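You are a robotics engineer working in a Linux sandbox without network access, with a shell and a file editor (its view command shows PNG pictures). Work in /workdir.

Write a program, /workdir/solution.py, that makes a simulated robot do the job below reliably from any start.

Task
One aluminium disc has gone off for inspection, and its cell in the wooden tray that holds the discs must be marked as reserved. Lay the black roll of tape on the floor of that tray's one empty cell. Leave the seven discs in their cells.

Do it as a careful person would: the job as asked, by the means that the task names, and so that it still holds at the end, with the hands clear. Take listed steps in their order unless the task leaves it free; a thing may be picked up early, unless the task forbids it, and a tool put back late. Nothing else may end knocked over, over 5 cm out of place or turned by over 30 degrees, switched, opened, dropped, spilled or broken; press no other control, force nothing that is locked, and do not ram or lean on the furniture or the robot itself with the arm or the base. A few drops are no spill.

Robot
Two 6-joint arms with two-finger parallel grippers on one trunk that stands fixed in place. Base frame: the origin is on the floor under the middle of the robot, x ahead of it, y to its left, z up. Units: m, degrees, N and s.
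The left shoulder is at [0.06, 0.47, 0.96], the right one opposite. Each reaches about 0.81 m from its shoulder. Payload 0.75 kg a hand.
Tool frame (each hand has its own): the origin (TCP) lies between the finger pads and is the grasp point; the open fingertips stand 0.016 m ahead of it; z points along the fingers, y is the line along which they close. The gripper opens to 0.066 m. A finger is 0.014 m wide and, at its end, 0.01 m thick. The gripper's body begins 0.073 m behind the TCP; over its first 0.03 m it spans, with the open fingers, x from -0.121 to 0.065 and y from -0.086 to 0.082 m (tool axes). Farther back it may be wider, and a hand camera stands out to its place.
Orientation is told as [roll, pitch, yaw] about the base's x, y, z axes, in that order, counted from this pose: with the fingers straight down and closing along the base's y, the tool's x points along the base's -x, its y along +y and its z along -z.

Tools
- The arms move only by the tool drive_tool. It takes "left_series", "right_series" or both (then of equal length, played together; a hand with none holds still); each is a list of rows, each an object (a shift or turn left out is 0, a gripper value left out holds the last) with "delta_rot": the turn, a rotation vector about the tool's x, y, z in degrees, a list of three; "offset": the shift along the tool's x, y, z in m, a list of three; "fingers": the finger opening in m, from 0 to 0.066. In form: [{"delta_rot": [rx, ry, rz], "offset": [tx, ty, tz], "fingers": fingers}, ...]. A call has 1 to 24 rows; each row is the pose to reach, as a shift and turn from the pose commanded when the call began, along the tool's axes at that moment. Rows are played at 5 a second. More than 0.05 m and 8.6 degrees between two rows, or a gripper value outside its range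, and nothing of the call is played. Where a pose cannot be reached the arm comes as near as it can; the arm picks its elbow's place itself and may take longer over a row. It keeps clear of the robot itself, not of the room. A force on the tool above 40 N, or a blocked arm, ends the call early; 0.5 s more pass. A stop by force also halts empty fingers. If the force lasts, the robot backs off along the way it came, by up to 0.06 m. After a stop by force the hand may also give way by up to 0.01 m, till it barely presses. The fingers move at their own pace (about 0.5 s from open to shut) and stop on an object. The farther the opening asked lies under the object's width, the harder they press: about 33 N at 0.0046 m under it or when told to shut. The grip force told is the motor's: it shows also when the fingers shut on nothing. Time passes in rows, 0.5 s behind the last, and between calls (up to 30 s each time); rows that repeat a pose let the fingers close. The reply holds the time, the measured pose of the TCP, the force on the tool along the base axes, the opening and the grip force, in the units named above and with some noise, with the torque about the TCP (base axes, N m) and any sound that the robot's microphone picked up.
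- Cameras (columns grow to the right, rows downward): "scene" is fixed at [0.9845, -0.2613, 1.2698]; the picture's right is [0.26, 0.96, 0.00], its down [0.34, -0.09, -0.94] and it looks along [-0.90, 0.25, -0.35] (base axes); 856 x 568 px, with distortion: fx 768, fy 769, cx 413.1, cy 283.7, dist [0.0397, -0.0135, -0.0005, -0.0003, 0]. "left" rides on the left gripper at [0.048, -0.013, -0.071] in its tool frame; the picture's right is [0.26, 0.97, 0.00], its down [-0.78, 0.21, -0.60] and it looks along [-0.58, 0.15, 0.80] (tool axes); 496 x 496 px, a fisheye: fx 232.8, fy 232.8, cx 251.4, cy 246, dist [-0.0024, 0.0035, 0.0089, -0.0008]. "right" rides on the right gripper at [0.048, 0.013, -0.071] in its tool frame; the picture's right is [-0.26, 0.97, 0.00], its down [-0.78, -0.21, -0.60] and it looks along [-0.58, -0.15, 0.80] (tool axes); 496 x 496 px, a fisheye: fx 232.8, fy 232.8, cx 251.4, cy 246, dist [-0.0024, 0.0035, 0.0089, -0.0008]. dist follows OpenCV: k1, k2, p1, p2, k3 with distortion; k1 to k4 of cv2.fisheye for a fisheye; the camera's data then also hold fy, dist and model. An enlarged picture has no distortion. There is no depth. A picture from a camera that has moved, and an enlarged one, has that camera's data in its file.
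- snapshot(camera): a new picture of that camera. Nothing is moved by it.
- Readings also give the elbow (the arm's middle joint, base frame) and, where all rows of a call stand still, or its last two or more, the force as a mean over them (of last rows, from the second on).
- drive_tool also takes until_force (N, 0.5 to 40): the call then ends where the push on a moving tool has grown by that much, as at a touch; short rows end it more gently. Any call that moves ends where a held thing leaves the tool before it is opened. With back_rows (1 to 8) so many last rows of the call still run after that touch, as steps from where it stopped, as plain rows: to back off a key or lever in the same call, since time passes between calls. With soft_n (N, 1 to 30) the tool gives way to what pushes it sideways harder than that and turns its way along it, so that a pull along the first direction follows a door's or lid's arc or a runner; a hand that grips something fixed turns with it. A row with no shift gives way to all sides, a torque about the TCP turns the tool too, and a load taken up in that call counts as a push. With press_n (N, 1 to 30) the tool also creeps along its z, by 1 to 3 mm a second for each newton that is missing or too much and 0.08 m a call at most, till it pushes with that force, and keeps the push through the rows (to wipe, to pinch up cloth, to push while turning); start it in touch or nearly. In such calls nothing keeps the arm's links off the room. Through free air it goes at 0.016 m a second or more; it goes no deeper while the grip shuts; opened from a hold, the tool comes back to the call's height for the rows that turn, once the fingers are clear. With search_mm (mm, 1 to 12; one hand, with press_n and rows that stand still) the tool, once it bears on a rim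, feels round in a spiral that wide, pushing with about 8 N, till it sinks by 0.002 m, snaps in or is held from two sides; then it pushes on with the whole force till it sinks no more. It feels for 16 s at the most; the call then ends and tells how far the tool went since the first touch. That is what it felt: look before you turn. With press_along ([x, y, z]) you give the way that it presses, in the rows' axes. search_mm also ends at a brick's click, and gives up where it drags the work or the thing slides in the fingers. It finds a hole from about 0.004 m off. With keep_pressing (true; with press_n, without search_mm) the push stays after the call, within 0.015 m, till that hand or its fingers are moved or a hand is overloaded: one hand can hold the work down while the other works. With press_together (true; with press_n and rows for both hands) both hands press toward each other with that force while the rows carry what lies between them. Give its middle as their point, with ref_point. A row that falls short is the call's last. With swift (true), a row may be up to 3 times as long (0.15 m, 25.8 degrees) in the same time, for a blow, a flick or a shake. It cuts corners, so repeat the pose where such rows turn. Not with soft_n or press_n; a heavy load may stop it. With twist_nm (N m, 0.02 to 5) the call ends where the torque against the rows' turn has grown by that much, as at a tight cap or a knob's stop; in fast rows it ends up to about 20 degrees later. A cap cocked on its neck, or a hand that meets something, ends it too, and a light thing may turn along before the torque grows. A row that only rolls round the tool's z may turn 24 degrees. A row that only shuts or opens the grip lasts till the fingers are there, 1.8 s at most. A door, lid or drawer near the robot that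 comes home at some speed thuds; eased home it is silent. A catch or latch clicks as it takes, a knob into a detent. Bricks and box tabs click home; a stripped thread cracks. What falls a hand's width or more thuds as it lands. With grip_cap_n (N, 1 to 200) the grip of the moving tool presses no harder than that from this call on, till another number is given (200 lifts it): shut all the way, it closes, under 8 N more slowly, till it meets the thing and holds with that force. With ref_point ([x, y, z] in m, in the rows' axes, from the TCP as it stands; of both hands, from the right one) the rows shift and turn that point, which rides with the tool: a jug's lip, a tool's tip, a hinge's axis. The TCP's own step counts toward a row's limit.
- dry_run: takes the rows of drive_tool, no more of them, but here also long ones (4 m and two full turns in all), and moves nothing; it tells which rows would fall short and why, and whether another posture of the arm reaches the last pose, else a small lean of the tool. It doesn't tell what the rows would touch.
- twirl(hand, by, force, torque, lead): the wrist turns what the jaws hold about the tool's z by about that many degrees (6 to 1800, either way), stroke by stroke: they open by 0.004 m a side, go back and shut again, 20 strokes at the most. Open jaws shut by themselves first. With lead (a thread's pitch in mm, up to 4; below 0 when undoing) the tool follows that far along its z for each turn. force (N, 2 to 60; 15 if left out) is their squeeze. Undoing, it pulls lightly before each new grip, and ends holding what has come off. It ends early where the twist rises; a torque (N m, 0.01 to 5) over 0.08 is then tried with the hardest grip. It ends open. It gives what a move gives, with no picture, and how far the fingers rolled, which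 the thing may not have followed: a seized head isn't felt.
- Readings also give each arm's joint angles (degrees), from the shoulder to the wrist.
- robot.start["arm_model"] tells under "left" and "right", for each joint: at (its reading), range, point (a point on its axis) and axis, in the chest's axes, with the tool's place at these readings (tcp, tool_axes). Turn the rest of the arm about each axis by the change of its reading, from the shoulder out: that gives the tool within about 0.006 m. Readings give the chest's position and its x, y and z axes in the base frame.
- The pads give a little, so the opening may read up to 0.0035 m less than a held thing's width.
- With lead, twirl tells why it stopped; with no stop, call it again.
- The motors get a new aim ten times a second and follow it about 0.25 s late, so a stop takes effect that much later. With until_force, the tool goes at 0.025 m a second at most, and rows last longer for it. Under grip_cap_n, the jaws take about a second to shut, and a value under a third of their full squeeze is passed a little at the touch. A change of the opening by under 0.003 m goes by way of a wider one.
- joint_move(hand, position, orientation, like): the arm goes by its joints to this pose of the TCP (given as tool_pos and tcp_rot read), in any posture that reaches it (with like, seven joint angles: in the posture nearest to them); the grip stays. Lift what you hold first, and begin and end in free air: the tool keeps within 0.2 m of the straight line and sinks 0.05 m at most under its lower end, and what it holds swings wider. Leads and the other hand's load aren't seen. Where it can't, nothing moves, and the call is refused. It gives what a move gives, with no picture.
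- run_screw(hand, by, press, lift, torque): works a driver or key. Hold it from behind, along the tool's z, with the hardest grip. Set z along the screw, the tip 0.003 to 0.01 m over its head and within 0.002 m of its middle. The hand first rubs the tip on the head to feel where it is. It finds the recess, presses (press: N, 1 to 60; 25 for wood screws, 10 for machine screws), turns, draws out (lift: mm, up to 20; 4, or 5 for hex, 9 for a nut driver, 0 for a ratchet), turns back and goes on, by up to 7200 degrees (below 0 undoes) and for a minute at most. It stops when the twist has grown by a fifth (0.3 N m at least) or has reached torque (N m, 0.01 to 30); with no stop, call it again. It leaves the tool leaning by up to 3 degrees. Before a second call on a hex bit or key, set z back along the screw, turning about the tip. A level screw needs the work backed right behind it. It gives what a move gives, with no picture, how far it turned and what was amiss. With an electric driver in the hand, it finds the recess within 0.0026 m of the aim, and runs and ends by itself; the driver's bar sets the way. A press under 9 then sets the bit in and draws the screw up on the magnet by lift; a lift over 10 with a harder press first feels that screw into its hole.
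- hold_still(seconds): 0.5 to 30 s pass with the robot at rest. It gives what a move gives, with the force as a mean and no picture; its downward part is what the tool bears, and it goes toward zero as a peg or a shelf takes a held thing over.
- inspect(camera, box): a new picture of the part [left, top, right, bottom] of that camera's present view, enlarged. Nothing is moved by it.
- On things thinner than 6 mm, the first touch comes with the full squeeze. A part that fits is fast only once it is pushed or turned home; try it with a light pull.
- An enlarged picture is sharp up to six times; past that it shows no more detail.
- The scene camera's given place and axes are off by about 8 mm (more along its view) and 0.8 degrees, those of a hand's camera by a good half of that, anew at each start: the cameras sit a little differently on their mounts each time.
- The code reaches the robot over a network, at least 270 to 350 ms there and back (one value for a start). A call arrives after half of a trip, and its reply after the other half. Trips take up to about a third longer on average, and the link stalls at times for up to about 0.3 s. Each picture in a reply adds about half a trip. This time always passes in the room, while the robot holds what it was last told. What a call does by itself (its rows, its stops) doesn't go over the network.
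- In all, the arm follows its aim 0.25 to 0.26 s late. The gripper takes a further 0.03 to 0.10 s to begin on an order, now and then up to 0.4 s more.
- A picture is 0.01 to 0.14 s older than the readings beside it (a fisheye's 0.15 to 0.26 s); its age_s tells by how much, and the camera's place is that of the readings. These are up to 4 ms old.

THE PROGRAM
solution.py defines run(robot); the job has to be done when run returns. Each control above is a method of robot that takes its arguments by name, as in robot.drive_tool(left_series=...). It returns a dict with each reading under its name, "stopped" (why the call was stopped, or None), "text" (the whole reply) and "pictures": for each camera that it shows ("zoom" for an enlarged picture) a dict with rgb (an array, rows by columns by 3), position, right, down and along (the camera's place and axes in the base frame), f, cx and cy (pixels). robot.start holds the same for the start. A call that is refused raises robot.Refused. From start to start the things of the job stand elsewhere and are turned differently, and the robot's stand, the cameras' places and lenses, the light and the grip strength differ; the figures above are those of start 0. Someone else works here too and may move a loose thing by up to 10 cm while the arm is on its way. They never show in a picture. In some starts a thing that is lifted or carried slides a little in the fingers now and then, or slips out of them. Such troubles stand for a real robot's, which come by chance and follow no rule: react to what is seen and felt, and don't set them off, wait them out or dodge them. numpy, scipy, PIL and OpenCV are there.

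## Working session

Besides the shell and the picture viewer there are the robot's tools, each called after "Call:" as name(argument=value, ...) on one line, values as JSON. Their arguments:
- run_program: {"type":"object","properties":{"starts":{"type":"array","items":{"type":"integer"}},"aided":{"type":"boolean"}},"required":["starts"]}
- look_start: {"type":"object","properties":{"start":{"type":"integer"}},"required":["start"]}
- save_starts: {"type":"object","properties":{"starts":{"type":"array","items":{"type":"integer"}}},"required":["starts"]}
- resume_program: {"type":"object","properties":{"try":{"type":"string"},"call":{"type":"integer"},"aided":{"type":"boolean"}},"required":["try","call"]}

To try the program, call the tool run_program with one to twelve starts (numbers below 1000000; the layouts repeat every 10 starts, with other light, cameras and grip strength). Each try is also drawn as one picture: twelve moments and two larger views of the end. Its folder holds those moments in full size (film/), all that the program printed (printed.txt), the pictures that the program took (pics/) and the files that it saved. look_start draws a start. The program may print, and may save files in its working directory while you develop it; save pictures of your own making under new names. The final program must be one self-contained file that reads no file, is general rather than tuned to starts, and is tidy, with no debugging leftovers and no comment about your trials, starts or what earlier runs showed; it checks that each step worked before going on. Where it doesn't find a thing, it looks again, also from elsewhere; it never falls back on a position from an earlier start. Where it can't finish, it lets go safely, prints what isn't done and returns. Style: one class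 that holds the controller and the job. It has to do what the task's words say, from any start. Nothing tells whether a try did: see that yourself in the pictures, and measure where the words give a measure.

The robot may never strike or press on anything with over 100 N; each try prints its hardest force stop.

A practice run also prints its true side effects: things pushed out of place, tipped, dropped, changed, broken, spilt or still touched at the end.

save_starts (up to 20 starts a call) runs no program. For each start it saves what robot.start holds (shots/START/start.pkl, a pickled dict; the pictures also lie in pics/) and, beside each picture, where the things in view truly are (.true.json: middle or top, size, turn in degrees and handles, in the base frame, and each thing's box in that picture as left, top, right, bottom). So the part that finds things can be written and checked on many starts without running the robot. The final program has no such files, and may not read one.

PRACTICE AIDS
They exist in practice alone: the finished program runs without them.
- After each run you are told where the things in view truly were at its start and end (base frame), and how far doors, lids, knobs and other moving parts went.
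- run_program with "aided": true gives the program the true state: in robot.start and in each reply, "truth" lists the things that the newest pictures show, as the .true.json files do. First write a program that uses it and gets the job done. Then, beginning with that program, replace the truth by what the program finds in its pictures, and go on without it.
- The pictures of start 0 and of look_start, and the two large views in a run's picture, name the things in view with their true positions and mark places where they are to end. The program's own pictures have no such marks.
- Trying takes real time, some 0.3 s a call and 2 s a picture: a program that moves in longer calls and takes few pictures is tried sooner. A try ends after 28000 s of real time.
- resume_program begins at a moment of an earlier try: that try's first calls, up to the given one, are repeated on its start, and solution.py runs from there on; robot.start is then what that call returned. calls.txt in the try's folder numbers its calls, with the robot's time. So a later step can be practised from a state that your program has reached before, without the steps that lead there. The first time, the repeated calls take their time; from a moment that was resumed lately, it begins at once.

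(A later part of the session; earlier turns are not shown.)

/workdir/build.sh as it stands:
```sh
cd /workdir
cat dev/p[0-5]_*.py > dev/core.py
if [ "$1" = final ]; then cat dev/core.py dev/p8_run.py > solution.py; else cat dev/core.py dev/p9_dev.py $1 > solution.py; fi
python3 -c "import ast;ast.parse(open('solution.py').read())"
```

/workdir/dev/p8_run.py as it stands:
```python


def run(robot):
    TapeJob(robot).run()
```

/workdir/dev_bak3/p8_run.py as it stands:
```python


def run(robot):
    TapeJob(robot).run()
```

Call:
run_program(starts=[260,261,262,263,264,265,266,267,268,269], aided=true)

```text
start 260: the program ran to its end; ended at 229 s after 129 calls; force stops 0; side effects: none; picture: runs/033_start260/film.png
truly, at the start (base frame, m): insulating tape roll middle [0.355, -0.042, 0.909], turned 111.0 degrees; disc tray cell 1 top [0.471, -0.139, 0.928], turned -45.0 degrees; plywood disc middle [0.511, 0.115, 0.912], turned -45.0 degrees; aluminium disc middle [0.552, -0.057, 0.937], turned -5.0 degrees; aluminium disc middle [0.554, -0.222, 0.937], turned -45.0 degrees; aluminium disc middle [0.634, 0.024, 0.937], turned 35.0 degrees; plywood box middle [0.621, 0.218, 0.975], turned -45.0 degrees; disc tray middle [0.635, -0.058, 0.92], turned -45.0 degrees; aluminium disc middle [0.636, -0.141, 0.937], turned -5.0 degrees
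truly, at the end (base frame, m): insulating tape roll middle [0.476, -0.147, 0.937], turned 70.0 degrees; disc tray cell 1 top [0.471, -0.139, 0.928], turned -45.0 degrees; aluminium disc middle [0.554, -0.222, 0.937], turned -45.0 degrees
PLAN ('right', 'sc', 0.96, 'lean', -0.0, 'sid | PICK False 0.0401 | PLAN ('right', 'sc', 0.85, 'lean', 20.0, 'sid | PICK True 0.0182 | DROP 0.0691810375933462 [-0.911  0.412  0.    | PLAN ('right', 'sc', 0.77, 'lean', 30.0, 'sid | PICK True 0.0186 | LAY True 0.0182 | Done: the roll of tape lies on the floor of t

start 261: the program ran to its end; ended at 174 s after 106 calls; force stops 0; side effects: none; picture: runs/033_start261/film.png
truly, at the start (base frame, m): insulating tape roll middle [0.399, 0.071, 0.909], turned -53.0 degrees; disc tray cell 1 top [0.555, -0.054, 0.928], turned -45.0 degrees; plywood disc middle [0.595, 0.199, 0.912], turned -45.0 degrees; aluminium disc middle [0.639, -0.138, 0.937], turned -45.0 degrees; aluminium disc middle [0.636, 0.027, 0.937], turned -5.0 degrees
truly, at the end (base frame, m): insulating tape roll middle [0.556, -0.055, 0.937], turned -98.0 degrees; disc tray cell 1 top [0.555, -0.054, 0.928], turned -45.0 degrees
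PLAN ('right', 'sc', 0.83, 'lean', 35.0, 'sid | PICK True 0.0187 | DROP 0.03841478863185529 [-0.993 -0.12   0.   | PLAN ('right', 'sc', 0.81, 'lean', 40.0, 'sid | PICK True 0.0197 | LAY True 0.0194 | Done: the roll of tape lies on the floor of t

start 262: the program ran to its end; ended at 115 s after 64 calls; force stops 0; side effects: none; picture: runs/033_start262/film.png
truly, at the start (base frame, m): insulating tape roll middle [0.355, -0.003, 0.909], turned -44.0 degrees; disc tray cell 1 top [0.475, -0.134, 0.928], turned -45.0 degrees; aluminium disc middle [0.559, -0.218, 0.937], turned -45.0 degrees; plywood disc middle [0.515, 0.12, 0.912], turned -45.0 degrees; aluminium disc middle [0.556, -0.053, 0.937], turned -5.0 degrees; aluminium disc middle [0.64, -0.136, 0.937], turned -5.0 degrees; aluminium disc middle [0.638, 0.028, 0.937], turned 35.0 degrees; disc tray middle [0.639, -0.054, 0.92], turned -45.0 degrees; plywood box middle [0.625, 0.222, 0.975], turned -45.0 degrees
truly, at the end (base frame, m): insulating tape roll middle [0.497, -0.139, 0.937], turned -19.0 degrees; disc tray cell 1 top [0.475, -0.134, 0.928], turned -45.0 degrees; aluminium disc middle [0.559, -0.218, 0.937], turned -45.0 degrees; plywood box middle [0.625, 0.222, 0.975], turned -45.0 degrees
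PLAN ('right', 'sc', 0.93, 'lean', 10.0, 'sid | PICK True 0.0176 | DROP 0.0452895432207123 [-0.709  0.706  0.    | PLAN ('right', 'sc', 0.94, 'lean', 5.0, 'side | PICK False 0.0396 | Done: the roll of tape lies on the floor of t

start 263: the program ran to its end; ended at 169 s after 99 calls; force stops 0; side effects: none; picture: runs/033_start263/film.png
truly, at the start (base frame, m): insulating tape roll middle [0.383, -0.001, 0.909], turned -101.0 degrees; disc tray cell 1 top [0.516, -0.093, 0.928], turned -45.0 degrees; aluminium disc middle [0.6, -0.177, 0.937], turned -45.0 degrees; plywood disc middle [0.556, 0.161, 0.912], turned -45.0 degrees; aluminium disc middle [0.598, -0.012, 0.937], turned -5.0 degrees; aluminium disc middle [0.681, -0.095, 0.937], turned -5.0 degrees; aluminium disc middle [0.679, 0.07, 0.937], turned 35.0 degrees
truly, at the end (base frame, m): insulating tape roll middle [0.518, -0.097, 0.937], turned 170.0 degrees; disc tray cell 1 top [0.516, -0.093, 0.928], turned -45.0 degrees
PLAN ('right', 'sc', 0.89, 'lean', 15.0, 'sid | PICK True 0.0174 | DROP 0.047593867635309234 [-1.    -0.007  0.  | PLAN ('right', 'sc', 0.88, 'lean', 25.0, 'sid | PICK True 0.0184 | LAY True 0.0185 | Done: the roll of tape lies on the floor of t

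start 264: the program ran to its end; ended at 174 s after 100 calls; force stops 0; side effects: none; picture: runs/033_start264/film.png
truly, at the start (base frame, m): insulating tape roll middle [0.482, 0.055, 0.909], turned 98.0 degrees; disc tray cell 1 top [0.544, -0.066, 0.928], turned -45.0 degrees; plywood disc middle [0.584, 0.188, 0.912], turned -45.0 degrees; aluminium disc middle [0.625, 0.016, 0.937], turned -5.0 degrees; aluminium disc middle [0.627, -0.149, 0.937], turned -45.0 degrees; plywood box middle [0.694, 0.291, 0.975], turned -45.0 degrees; aluminium disc middle [0.706, 0.097, 0.937], turned 35.0 degrees
truly, at the end (base frame, m): insulating tape roll middle [0.545, -0.068, 0.937], turned 73.0 degrees; disc tray cell 1 top [0.544, -0.066, 0.928], turned -45.0 degrees
PLAN ('right', 'sc', 0.66, 'lean', 40.0, 'sid | PICK True 0.0214 | DROP 0.06468682750536453 [-0.848  0.531  0.   | PLAN ('right', 'sc', 0.83, 'lean', 30.0, 'sid | PICK True 0.0187 | LAY True 0.0187 | Done: the roll of tape lies on the floor of t

start 265: the program ran to its end; ended at 348 s after 197 calls; force stops 0; side effects: none; picture: runs/033_start265/film.png
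truly, at the start (base frame, m): insulating tape roll middle [0.546, 0.13, 0.909], turned 1.0 degrees; disc tray cell 1 top [0.606, -0.003, 0.928], turned -45.0 degrees; plywood disc middle [0.646, 0.251, 0.912], turned -45.0 degrees; aluminium disc middle [0.687, 0.078, 0.937], turned -5.0 degrees; aluminium disc middle [0.689, -0.087, 0.937], turned -45.0 degrees
truly, at the end (base frame, m): insulating tape roll middle [0.609, 0.001, 0.937], turned -82.0 degrees; disc tray cell 1 top [0.606, -0.003, 0.928], turned -45.0 degrees
PLAN ('left', 'sc', 0.55, 'lean', 45.0, 'side | PICK False 0.0401 | PLAN ('left', 'sc', 0.53, 'lean', 50.0, 'side | PICK True 0.0198 | DROP 0.07018113003186982 [-0.444  0.896  0.   | PLAN ('left', 'sc', 0.44, 'lean', 35.0, 'side | PICK True 0.0186 | LAY True 0.0187 | PLAN ('left', 'sc', 0.49, 'lean', 50.0, 'side | PICK True 0.0198 | LAY True 0.0195 | Done: the roll of tape lies on the floor of t

start 266: the program ran to its end; ended at 177 s after 104 calls; force stops 0; side effects: none; picture: runs/033_start266/film.png
truly, at the start (base frame, m): insulating tape roll middle [0.477, -0.218, 0.909], turned 128.0 degrees; disc tray cell 1 top [0.566, -0.114, 0.928], turned -45.0 degrees; aluminium disc middle [0.65, -0.197, 0.937], turned -45.0 degrees
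truly, at the end (base frame, m): insulating tape roll middle [0.571, -0.116, 0.937], turned 139.0 degrees; disc tray cell 1 top [0.566, -0.114, 0.928], turned -45.0 degrees
PLAN ('right', 'sc', 0.86, 'lean', 30.0, 'sid | PICK True 0.0189 | DROP 0.07116574466724912 [ 0.607 -0.795  0.   | PLAN ('right', 'sc', 0.74, 'lean', 25.0, 'sid | PICK True 0.0182 | LAY True 0.0181 | Done: the roll of tape lies on the floor of t

start 267: the program ran to its end; ended at 171 s after 100 calls; force stops 0; side effects: none; picture: runs/033_start267/film.png
truly, at the start (base frame, m): insulating tape roll middle [0.426, -0.005, 0.909], turned -45.0 degrees; disc tray cell 1 top [0.559, -0.121, 0.928], turned -45.0 degrees; aluminium disc middle [0.643, -0.204, 0.937], turned -45.0 degrees; plywood disc middle [0.6, 0.133, 0.912], turned -45.0 degrees; aluminium disc middle [0.641, -0.04, 0.937], turned -5.0 degrees; aluminium disc middle [0.724, -0.123, 0.937], turned -5.0 degrees
truly, at the end (base frame, m): insulating tape roll middle [0.558, -0.123, 0.937], turned -109.0 degrees; disc tray cell 1 top [0.559, -0.121, 0.928], turned -45.0 degrees
PLAN ('right', 'sc', 0.88, 'lean', 25.0, 'sid | PICK True 0.0185 | DROP 0.04771850257839674 [-0.396  0.918  0.   | PLAN ('right', 'sc', 0.86, 'lean', 30.0, 'sid | PICK True 0.0191 | LAY True 0.0191 | Done: the roll of tape lies on the floor of t

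start 268: the program ran to its end; ended at 174 s after 100 calls; force stops 0; side effects: none; picture: runs/033_start268/film.png
truly, at the start (base frame, m): insulating tape roll middle [0.269, -0.055, 0.909], turned 54.0 degrees; disc tray cell 1 top [0.518, -0.092, 0.928], turned -45.0 degrees; aluminium disc middle [0.601, -0.175, 0.937], turned -45.0 degrees; plywood disc middle [0.558, 0.162, 0.912], turned -45.0 degrees; aluminium disc middle [0.599, -0.011, 0.937], turned -5.0 degrees; aluminium disc middle [0.68, 0.071, 0.937], turned 35.0 degrees; aluminium disc middle [0.682, -0.094, 0.937], turned -5.0 degrees; disc tray middle [0.682, -0.011, 0.92], turned -45.0 degrees
truly, at the end (base frame, m): insulating tape roll middle [0.519, -0.094, 0.937], turned 113.0 degrees; disc tray cell 1 top [0.518, -0.092, 0.928], turned -45.0 degrees
PLAN ('right', 'sc', 0.89, 'lean', 20.0, 'sid | PICK True 0.0184 | DROP 0.04678943786315767 [-0.965  0.262  0.   | PLAN ('right', 'sc', 0.89, 'lean', 20.0, 'sid | PICK True 0.018 | LAY True 0.0179 | Done: the roll of tape lies on the floor of t

start 269: the program ran to its end; ended at 192 s after 109 calls; force stops 0; side effects: none; picture: runs/033_start269/film.png
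truly, at the start (base frame, m): insulating tape roll middle [0.327, 0.239, 0.909], turned -58.0 degrees; disc tray cell 1 top [0.481, 0.253, 0.928], turned 0.0 degrees; plywood disc middle [0.33, 0.461, 0.912], turned 0.0 degrees; aluminium disc middle [0.481, 0.368, 0.937], turned 40.0 degrees; aluminium disc middle [0.481, 0.483, 0.937], turned 80.0 degrees; plywood box middle [0.335, 0.611, 0.975], turned 0.0 degrees; disc tray middle [0.54, 0.426, 0.92], turned 0.0 degrees; aluminium disc middle [0.481, 0.598, 0.937], turned 120.0 degrees; aluminium disc middle [0.599, 0.368, 0.937], turned 40.0 degrees; aluminium disc middle [0.599, 0.483, 0.937], turned 80.0 degrees; aluminium disc middle [0.599, 0.253, 0.937], turned 0.0 degrees; aluminium disc middle [0.599, 0.598, 0.937], turned 120.0 degrees
truly, at the end (base frame, m): insulating tape roll middle [0.484, 0.254, 0.937], turned -13.0 degrees; disc tray cell 1 top [0.481, 0.253, 0.928], turned 0.0 degrees; plywood disc middle [0.33, 0.461, 0.912], turned 0.0 degrees; aluminium disc middle [0.481, 0.368, 0.937], turned 40.0 degrees; plywood box middle [0.335, 0.611, 0.975], turned 0.0 degrees; aluminium disc middle [0.481, 0.483, 0.937], turned 80.0 degrees; disc tray middle [0.54, 0.426, 0.92], turned 0.0 degrees; aluminium disc middle [0.481, 0.598, 0.937], turned 120.0 degrees; aluminium disc middle [0.599, 0.368, 0.937], turned 40.0 degrees; aluminium disc middle [0.599, 0.483, 0.937], turned 80.0 degrees; aluminium disc middle [0.599, 0.253, 0.937], turned 0.0 degrees
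PLAN ('left', 'sc', 0.98, 'lean', -0.0, 'side | PICK True 0.0167 | DROP 0.0543872709999373 [-0.811  0.585  0.    | PLAN ('left', 'sc', 0.92, 'lean', -0.0, 'side | PICK True 0.0179 | LAY True 0.0181 | Done: the roll of tape lies on the floor of t
```

```bash
cd /workdir; grep -n "LAY True" runs/033_start265/log.txt; awk '/DROP/{f=1} f' runs/033_start265/log.txt | grep -v "^  drive" | cut -c1-200 | head -70; echo; grep -v "^  drive" runs/033_start262/log.txt | tail -22 | cut -c1-200
```

```text
152:LAY True 0.0187
225:LAY True 0.0195
DROP 0.07018113003186982 [-0.444  0.896  0.   ]
LOOK v09 #69 left True tool [0.531 0.081 1.113] E [-0.7 -2.   3.6] dz 5.3 lens [-6.6 -1.4  5.1] 0.74 TAPE [0.565, 0.064, 0.935] 54
FIND cell fisheye (array([ 0.608, -0.   ,  0.928]), 'err', array([2.3, 2.9, 0. ]), 'sc', 1.0, 7)
FIND roll fisheye (array([0.567, 0.068, 0.934]), 'err', array([ 2.3,  3.6, -0.9]), 'sc', 0.58, False, array([-0.565,  0.566,  0.6  ]))
LOOK v10 #72 left True tool [0.522 0.12  1.121] E [-0.7 -2.1  3.5] dz 3.9 lens [-6.6 -1.4  5.1] 0.74 TAPE [0.565, 0.064, 0.935] 54
FIND roll fisheye (array([0.568, 0.067, 0.932]), 'err', array([ 3.1,  3.1, -3.4]), 'sc', 0.57, False, array([-0.547,  0.529,  0.649]))
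INCELL False [ 75.6 -20.1   3.6]
PLAN ('left', 'sc', 0.44, 'lean', 35.0, 'side', 1.0, 'swing', 90, array([0.59 , 0.158, 0.9  ])) cpu 13.7
LOWER left 0.7
LOOK v11 #78 left True tool [0.537 0.095 0.997] E [0.5 1.1 3.7] dz 1.6 lens [-6.6 -1.4  5.1] 0.74 TAPE [0.565, 0.064, 0.935] 54
TRACK [4.3 7.8 0.6] 0.55
LOWER left -0.2
LOOK v12 #83 left True tool [0.553 0.089 0.981] E [0.6 1.3 3.7] dz 1.5 lens [-6.6 -1.4  5.1] 0.74 TAPE [0.565, 0.064, 0.935] 54
TRACK [ 6.6  7.9 -0.8] 0.62
LOWER left -0.5
PICK True 0.0186
LOOK v13 #93 left False tool [0.572 0.071 1.033] E [0.6 1.3 3.7] dz 1.5 lens [-6.6 -1.4  5.1] 0.74 TAPE [0.567, 0.067, 1.005] 52
HOLD [ 3.  26.3 15.9] was [ 6.6 24.5 13.9] lean 32.9 side -1.5 sc 0.74 err [ 6.2  7.5 -1.7] tilt 52.7
WAY (0.88, 'swing', 15, 'extra', 0.0, array([0., 0., 0.]))
TRAYMOVED False 4
LOWER left -2.0
LOOK v14 #113 left True tool [0.579 0.135 0.982] E [ 0.5 -2.3  3.5] dz 4.1 lens [-6.6 -1.4  5.1] 0.74 TAPE [0.589, 0.154, 0.967] 3
HOLD [ 2.8 26.5 16.3] was [ 3.  26.3 15.9] lean 33.0 side -2.0 sc 0.71 err [ 4.3  4.4 -0.8] tilt 3.9
LOWER left 2.2
LAY True 0.0187
LOOK v15 #130 left True tool [0.531 0.082 1.116] E [-0.6 -1.7  3.6] dz 5.7 lens [-6.6 -1.4  5.1] 0.74 TAPE [0.584, 0.152, 0.909] 0
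FIND cell fisheye (array([0.608, 0.001, 0.928]), 'err', array([2.2, 3.7, 0. ]), 'sc', 1.0, 7)
FIND roll fisheye (array([0.586, 0.157, 0.909]), 'err', array([2.3, 4.8, 0.5]), 'sc', 0.72, True, array([0., 0., 1.]))
LOOK v16 #133 left True tool [0.541 0.198 1.104] E [-0.6 -2.5  3.4] dz 3.0 lens [-6.6 -1.4  5.1] 0.74 TAPE [0.584, 0.152, 0.909] 0
FIND roll fisheye (array([0.587, 0.155, 0.909]), 'err', array([2.7, 2.9, 0.5]), 'sc', 0.66, True, array([0., 0., 1.]))
INCELL False [123.4 -94.8 -18.5]
PLAN ('left', 'sc', 0.49, 'lean', 50.0, 'side', 1.0, 'swing', 0, array([0.608, 0.001, 0.928])) cpu 3.8
LOWER left 0.8
LOOK v17 #143 left True tool [0.572 0.136 0.987] E [-0.3 -2.3  3.6] dz 5.2 lens [-6.6 -1.4  5.1] 0.74 TAPE [0.584, 0.152, 0.909] 0
TRACK [3.4 3.1 0.5] 0.72
LOWER left 0.6
LOOK v18 #150 left True tool [0.572 0.136 0.955] E [-0.1 -2.1  3.6] dz 4.9 lens [-6.6 -1.4  5.1] 0.74 TAPE [0.584, 0.152, 0.909] 0
TRACK [3.4 2.9 0.5] 0.66
LOWER left -1.1
PICK True 0.0198
LOOK v19 #160 left True tool [0.573 0.135 0.994] E [-0.3 -2.3  3.6] dz 4.9 lens [-6.6 -1.4  5.1] 0.74 TAPE [0.588, 0.151, 0.981] 2
HOLD [ 6.5 25.7 14.3] was [ 9.2 24.5 11.4] lean 49.1 side -0.4 sc 0.64 err [ 5.2  2.7 -1.2] tilt 3.2
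WAY (0.83, 'swing', -15, 'extra', 0.0, array([3.299, 2.262, 0.   ]))
TRAYMOVED False 4
LOWER left 0.1
LOOK v20 #173 left True tool [ 0.588 -0.008  0.98 ] E [-1.5 -1.8  3.4] dz 4.6 lens [-6.6 -1.4  5.1] 0.74 TAPE [0.611, 0.001, 0.965] 1
HOLD [ 6.9 25.9 14.5] was [ 6.5 25.7 14.3] lean 49.5 side -0.3 sc 0.66 err [ 1.9  1.1 -0.1] tilt 1.5
LOWER left 2.3
LAY True 0.0195
LOOK v21 #194 left True tool [0.531 0.086 1.113] E [-0.7 -1.7  3.6] dz 6.1 lens [-6.6 -1.4  5.1] 0.74 TAPE [0.609, 0.001, 0.937] 0
FIND cell fisheye (array([0.608, 0.   , 0.928]), 'err', array([2.2, 3.1, 0. ]), 'sc', 0.54, 7)
FIND roll fisheye (array([0.612, 0.005, 0.938]), 'err', array([3.1, 3.6, 0.5]), 'sc', 0.79, True, array([0., 0., 1.]))
LOOK v22 #196 left True tool [0.531 0.086 1.114] E [-0.7 -1.9  3.6] dz 5.4 lens [-6.6 -1.4  5.1] 0.74 TAPE [0.609, 0.001, 0.937] 0
FIND roll fisheye (array([0.612, 0.004, 0.938]), 'err', array([3.2, 3.4, 0.5]), 'sc', 0.79, True, array([0., 0., 1.]))
INCELL True [ 0.2 -5.9  9.5]
Done: the roll of tape lies on the floor of the empty cell.

PICK True 0.0176
LOOK v04 #33 right True tool [0.333 0.014 0.986] E [-0.2  0.7 -0.2] dz -5.1 lens [  5.   -1.1 -15.9] 0.61 TAPE [0.356, 0.0, 0.974] 0
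HOLD [  1.  -26.4  13.6] was [  3.4 -24.5  13.2] lean 10.2 side -0.5 sc 0.86 err [ 0.4  0.8 -0.7] tilt 0.9
DROP 0.0452895432207123 [-0.709  0.706  0.   ]
LOOK v05 #48 right True tool [ 0.467 -0.158  1.118] E [-0.6  0.1 -0.1] dz -1.8 lens [  5.2  -1.1 -16.2] 0.65 TAPE [0.447, -0.11, 0.945] 13
FIND cell fisheye (array([ 0.476, -0.138,  0.928]), 'err', array([ 0.8, -4.2,  0. ]), 'sc', 0.78, 7)
FIND roll fisheye (array([ 0.448, -0.111,  0.945]), 'err', array([ 1.5, -0.7,  0.3]), 'sc', 0.61, False, array([ 0.221, -0.24 ,  0.945]))
LOOK v06 #52 right True tool [ 0.447 -0.128  1.111] E [-0.6  0.3 -0.2] dz -2.1 lens [  5.1  -1.  -16.2] 0.7 TAPE [0.447, -0.11, 0.945] 13
FIND roll fisheye (array([ 0.448, -0.111,  0.945]), 'err', array([ 0.7, -1.1,  0.4]), 'sc', 0.69, False, array([ 0.202, -0.169,  0.965]))
INCELL False [39.   1.1 17.4]
PLAN ('right', 'sc', 0.94, 'lean', 5.0, 'side', 1.0, 'swing', 0, array([ 0.476, -0.138,  0.928])) cpu 2.0
LOWER left -0.4
LOOK v07 #55 right True tool [ 0.479 -0.138  1.011] E [-1.1 -0.2 -0.2] dz -0.4 lens [  5.1  -1.  -16.2] 0.7 TAPE [0.497, -0.139, 0.937] 0
TRACK [-43.5  31.    2.5] 0.22
PICK False 0.0396
LOOK v08 #60 right True tool [ 0.468 -0.16   1.109] E [-0.6  0.1 -0.1] dz -2.0 lens [  5.1  -1.  -16.2] 0.7 TAPE [0.497, -0.139, 0.937] 0
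FIND cell fisheye (array([ 0.475, -0.138,  0.928]), 'err', array([ 0.5, -3.9,  0. ]), 'sc', 0.7, 6)
FIND roll fisheye (array([ 0.498, -0.14 ,  0.938]), 'err', array([ 0.8, -0.5,  0.5]), 'sc', 0.62, True, array([0., 0., 1.]))
LOOK v09 #63 right True tool [ 0.478 -0.166  1.11 ] E [-0.5  0.3  0. ] dz -1.8 lens [  5.1  -1.  -16.2] 0.7 TAPE [0.497, -0.139, 0.937] 0
FIND roll fisheye (array([ 0.498, -0.139,  0.938]), 'err', array([ 0.6, -0.5,  0.5]), 'sc', 0.64, True, array([0., 0., 1.]))
INCELL True [-16.6 -14.7   9.5]
Done: the roll of tape lies on the floor of the empty cell.
```

```bash
cd /workdir; sh build.sh dev/x_rim.py
```

```text
(no output)
```

Call:
run_program(starts=[270,271,272,273,276,277,278,279], aided=true)

```text
start 270: the program ran to its end; ended at 592 s after 333 calls; force stops 0; side effects: none; picture: runs/034_start270/film.png
truly, at the start (base frame, m): insulating tape roll middle [0.355, -0.042, 0.909], turned 111.0 degrees; disc tray cell 1 top [0.471, -0.139, 0.928], turned -45.0 degrees; plywood disc middle [0.511, 0.115, 0.912], turned -45.0 degrees; aluminium disc middle [0.552, -0.057, 0.937], turned -5.0 degrees; aluminium disc middle [0.554, -0.222, 0.937], turned -45.0 degrees; aluminium disc middle [0.634, 0.024, 0.937], turned 35.0 degrees; plywood box middle [0.621, 0.218, 0.975], turned -45.0 degrees; disc tray middle [0.635, -0.058, 0.92], turned -45.0 degrees; aluminium disc middle [0.636, -0.141, 0.937], turned -5.0 degrees
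truly, at the end (base frame, m): insulating tape roll middle [0.475, -0.142, 0.937], turned -101.0 degrees; disc tray cell 1 top [0.471, -0.139, 0.928], turned -45.0 degrees; aluminium disc middle [0.554, -0.222, 0.937], turned -45.0 degrees
PLAN ('right', 'sc', 0.97, 'lean', 45.0, 'sid | PICK False 0.0401 | PLAN ('right', 'sc', 0.95, 'lean', 45.0, 'sid | PICK True 0.0197 | PLAN ('right', 'sc', 0.93, 'lean', 45.0, 'sid | PICK True 0.0194 | DROP rim -2.4187995051362923 150 -90 | TIP | TIP | TIP | TIP | PLAN ('right', 'sc', 0.78, 'lean', 20.0, 'sid | PICK True 0.0176 | LAY False 0.0 | PLAN ('right', 'sc', 0.76, 'lean', 35.0, 'sid | PICK True 0.0188 | LAY True 0.0183 | Done: the roll of tape lies on the floor of t

start 271: the program ran to its end; ended at 256 s after 148 calls; force stops 0; side effects: none; picture: runs/034_start271/film.png
truly, at the start (base frame, m): insulating tape roll middle [0.399, 0.071, 0.909], turned -53.0 degrees; disc tray cell 1 top [0.555, -0.054, 0.928], turned -45.0 degrees; aluminium disc middle [0.639, -0.138, 0.937], turned -45.0 degrees; plywood disc middle [0.595, 0.199, 0.912], turned -45.0 degrees; aluminium disc middle [0.636, 0.027, 0.937], turned -5.0 degrees; aluminium disc middle [0.72, -0.057, 0.937], turned -5.0 degrees
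truly, at the end (base frame, m): insulating tape roll middle [0.554, -0.059, 0.937], turned -132.0 degrees; disc tray cell 1 top [0.555, -0.054, 0.928], turned -45.0 degrees
PLAN ('right', 'sc', 0.97, 'lean', 45.0, 'sid | PICK False 0.0402 | PLAN ('right', 'sc', 0.95, 'lean', 45.0, 'sid | PICK True 0.0197 | DROP rim -5.152820521713693 -45 -90 | PLAN ('right', 'sc', 0.84, 'lean', 35.0, 'sid | PICK True 0.0193 | LAY True 0.0187 | Done: the roll of tape lies on the floor of t

start 272: the program ran to its end; ended at 298 s after 168 calls; force stops 0; side effects: none; picture: runs/034_start272/film.png
truly, at the start (base frame, m): insulating tape roll middle [0.355, -0.003, 0.909], turned -44.0 degrees; disc tray cell 1 top [0.475, -0.134, 0.928], turned -45.0 degrees; aluminium disc middle [0.559, -0.218, 0.937], turned -45.0 degrees; plywood disc middle [0.515, 0.12, 0.912], turned -45.0 degrees; aluminium disc middle [0.556, -0.053, 0.937], turned -5.0 degrees; aluminium disc middle [0.64, -0.136, 0.937], turned -5.0 degrees; aluminium disc middle [0.638, 0.028, 0.937], turned 35.0 degrees; plywood box middle [0.625, 0.222, 0.975], turned -45.0 degrees; disc tray middle [0.639, -0.054, 0.92], turned -45.0 degrees
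truly, at the end (base frame, m): insulating tape roll middle [0.48, -0.138, 0.937], turned -105.0 degrees; disc tray cell 1 top [0.475, -0.134, 0.928], turned -45.0 degrees; aluminium disc middle [0.559, -0.218, 0.937], turned -45.0 degrees
PLAN ('right', 'sc', 0.95, 'lean', 45.0, 'sid | PICK True 0.0196 | DROP rim -0.3891531660907727 -30 -90 | TIP | PLAN ('right', 'sc', 0.93, 'lean', 10.0, 'sid | PICK True 0.0177 | LAY True 0.0176 | Done: the roll of tape lies on the floor of t

start 273: the program ran to its end; ended at 285 s after 161 calls; force stops 0; side effects: none; picture: runs/034_start273/film.png
truly, at the start (base frame, m): insulating tape roll middle [0.383, -0.001, 0.909], turned -101.0 degrees; disc tray cell 1 top [0.516, -0.093, 0.928], turned -45.0 degrees; plywood disc middle [0.556, 0.161, 0.912], turned -45.0 degrees; aluminium disc middle [0.598, -0.012, 0.937], turned -5.0 degrees; aluminium disc middle [0.6, -0.177, 0.937], turned -45.0 degrees; aluminium disc middle [0.679, 0.07, 0.937], turned 35.0 degrees; aluminium disc middle [0.681, -0.095, 0.937], turned -5.0 degrees; disc tray middle [0.68, -0.012, 0.92], turned -45.0 degrees
truly, at the end (base frame, m): insulating tape roll middle [0.519, -0.098, 0.937], turned 140.0 degrees; disc tray cell 1 top [0.516, -0.093, 0.928], turned -45.0 degrees
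PLAN ('right', 'sc', 0.97, 'lean', 45.0, 'sid | PICK True 0.0188 | DROP rim -0.5106395306330093 -30 -90 | TIP | PLAN ('right', 'sc', 0.9, 'lean', 15.0, 'side | PICK True 0.0183 | LAY True 0.0179 | Done: the roll of tape lies on the floor of t

start 276: the program ran to its end; ended at 342 s after 210 calls; force stops 0; side effects: none; picture: runs/034_start276/film.png
truly, at the start (base frame, m): insulating tape roll middle [0.477, -0.218, 0.909], turned 128.0 degrees; disc tray cell 1 top [0.566, -0.114, 0.928], turned -45.0 degrees; aluminium disc middle [0.65, -0.197, 0.937], turned -45.0 degrees; plywood box middle [0.716, 0.243, 0.975], turned -45.0 degrees; plywood disc middle [0.607, 0.14, 0.912], turned -45.0 degrees
truly, at the end (base frame, m): insulating tape roll middle [0.568, -0.117, 0.937], turned 33.0 degrees; disc tray cell 1 top [0.566, -0.114, 0.928], turned -45.0 degrees
PLAN ('right', 'sc', 0.98, 'lean', 45.0, 'sid | PICK True 0.0202 | PLAN ('right', 'sc', 0.98, 'lean', 45.0, 'sid | PICK True 0.0192 | DROP rim 0.032283590567960874 -60 -90 | TIP | PLAN ('right', 'sc', 0.86, 'lean', 30.0, 'sid | PICK True 0.018 | LAY True 0.0176 | Done: the roll of tape lies on the floor of t

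start 277: the program ran to its end; ended at 222 s after 127 calls; force stops 0; side effects: none; picture: runs/034_start277/film.png
truly, at the start (base frame, m): insulating tape roll middle [0.426, -0.005, 0.909], turned -45.0 degrees; disc tray cell 1 top [0.559, -0.121, 0.928], turned -45.0 degrees; aluminium disc middle [0.643, -0.204, 0.937], turned -45.0 degrees; plywood disc middle [0.6, 0.133, 0.912], turned -45.0 degrees; aluminium disc middle [0.641, -0.04, 0.937], turned -5.0 degrees
truly, at the end (base frame, m): insulating tape roll middle [0.561, -0.123, 0.937], turned -155.0 degrees; disc tray cell 1 top [0.559, -0.121, 0.928], turned -45.0 degrees
PLAN ('right', 'sc', 0.97, 'lean', 45.0, 'sid | PICK True 0.0197 | DROP rim -0.2622719719767682 -45 -90 | PLAN ('right', 'sc', 0.88, 'lean', 25.0, 'sid | PICK True 0.0188 | LAY True 0.0189 | Done: the roll of tape lies on the floor of t

start 278: the program ran to its end; ended at 288 s after 169 calls; force stops 0; side effects: none; picture: runs/034_start278/film.png
truly, at the start (base frame, m): insulating tape roll middle [0.269, -0.055, 0.909], turned 54.0 degrees; disc tray cell 1 top [0.518, -0.092, 0.928], turned -45.0 degrees; plywood disc middle [0.558, 0.162, 0.912], turned -45.0 degrees; aluminium disc middle [0.601, -0.175, 0.937], turned -45.0 degrees; aluminium disc middle [0.599, -0.011, 0.937], turned -5.0 degrees; aluminium disc middle [0.68, 0.071, 0.937], turned 35.0 degrees; aluminium disc middle [0.682, -0.094, 0.937], turned -5.0 degrees; disc tray middle [0.682, -0.011, 0.92], turned -45.0 degrees
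truly, at the end (base frame, m): insulating tape roll middle [0.52, -0.097, 0.937], turned 68.0 degrees; disc tray cell 1 top [0.518, -0.092, 0.928], turned -45.0 degrees
PLAN ('right', 'sc', 0.98, 'lean', 45.0, 'sid | PICK True 0.0189 | DROP rim 0.3830683026132927 135 -90 | TIP | PLAN ('right', 'sc', 0.89, 'lean', 20.0, 'sid | PICK True 0.0182 | LAY True 0.0182 | Done: the roll of tape lies on the floor of t

start 279: the program ran to its end; ended at 299 s after 167 calls; force stops 0; side effects: none; picture: runs/034_start279/film.png
truly, at the start (base frame, m): insulating tape roll middle [0.327, 0.239, 0.909], turned -58.0 degrees; disc tray cell 1 top [0.481, 0.253, 0.928], turned 0.0 degrees; plywood disc middle [0.33, 0.461, 0.912], turned 0.0 degrees; aluminium disc middle [0.481, 0.368, 0.937], turned 40.0 degrees; plywood box middle [0.335, 0.611, 0.975], turned 0.0 degrees; aluminium disc middle [0.481, 0.483, 0.937], turned 80.0 degrees; disc tray middle [0.54, 0.426, 0.92], turned 0.0 degrees; aluminium disc middle [0.481, 0.598, 0.937], turned 120.0 degrees; aluminium disc middle [0.599, 0.368, 0.937], turned 40.0 degrees; aluminium disc middle [0.599, 0.483, 0.937], turned 80.0 degrees; aluminium disc middle [0.599, 0.253, 0.937], turned 0.0 degrees
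truly, at the end (base frame, m): insulating tape roll middle [0.486, 0.251, 0.937], turned -100.0 degrees; disc tray cell 1 top [0.481, 0.253, 0.928], turned 0.0 degrees; plywood disc middle [0.33, 0.461, 0.912], turned 0.0 degrees; aluminium disc middle [0.481, 0.368, 0.937], turned 40.0 degrees; plywood box middle [0.335, 0.611, 0.975], turned 0.0 degrees; aluminium disc middle [0.481, 0.483, 0.937], turned 80.0 degrees; disc tray middle [0.54, 0.426, 0.92], turned 0.0 degrees; aluminium disc middle [0.481, 0.598, 0.937], turned 120.0 degrees; aluminium disc middle [0.599, 0.368, 0.937], turned 40.0 degrees; aluminium disc middle [0.599, 0.253, 0.937], turned 0.0 degrees; aluminium disc middle [0.599, 0.483, 0.937], turned 80.0 degrees
PLAN ('left', 'sc', 0.9, 'lean', 45.0, 'side' | PICK True 0.0195 | DROP rim 0.2197539464144251 -75 -90 | TIP | PLAN ('left', 'sc', 0.98, 'lean', -0.0, 'side | PICK True 0.0178 | LAY True 0.0177 | Done: the roll of tape lies on the floor of t
```

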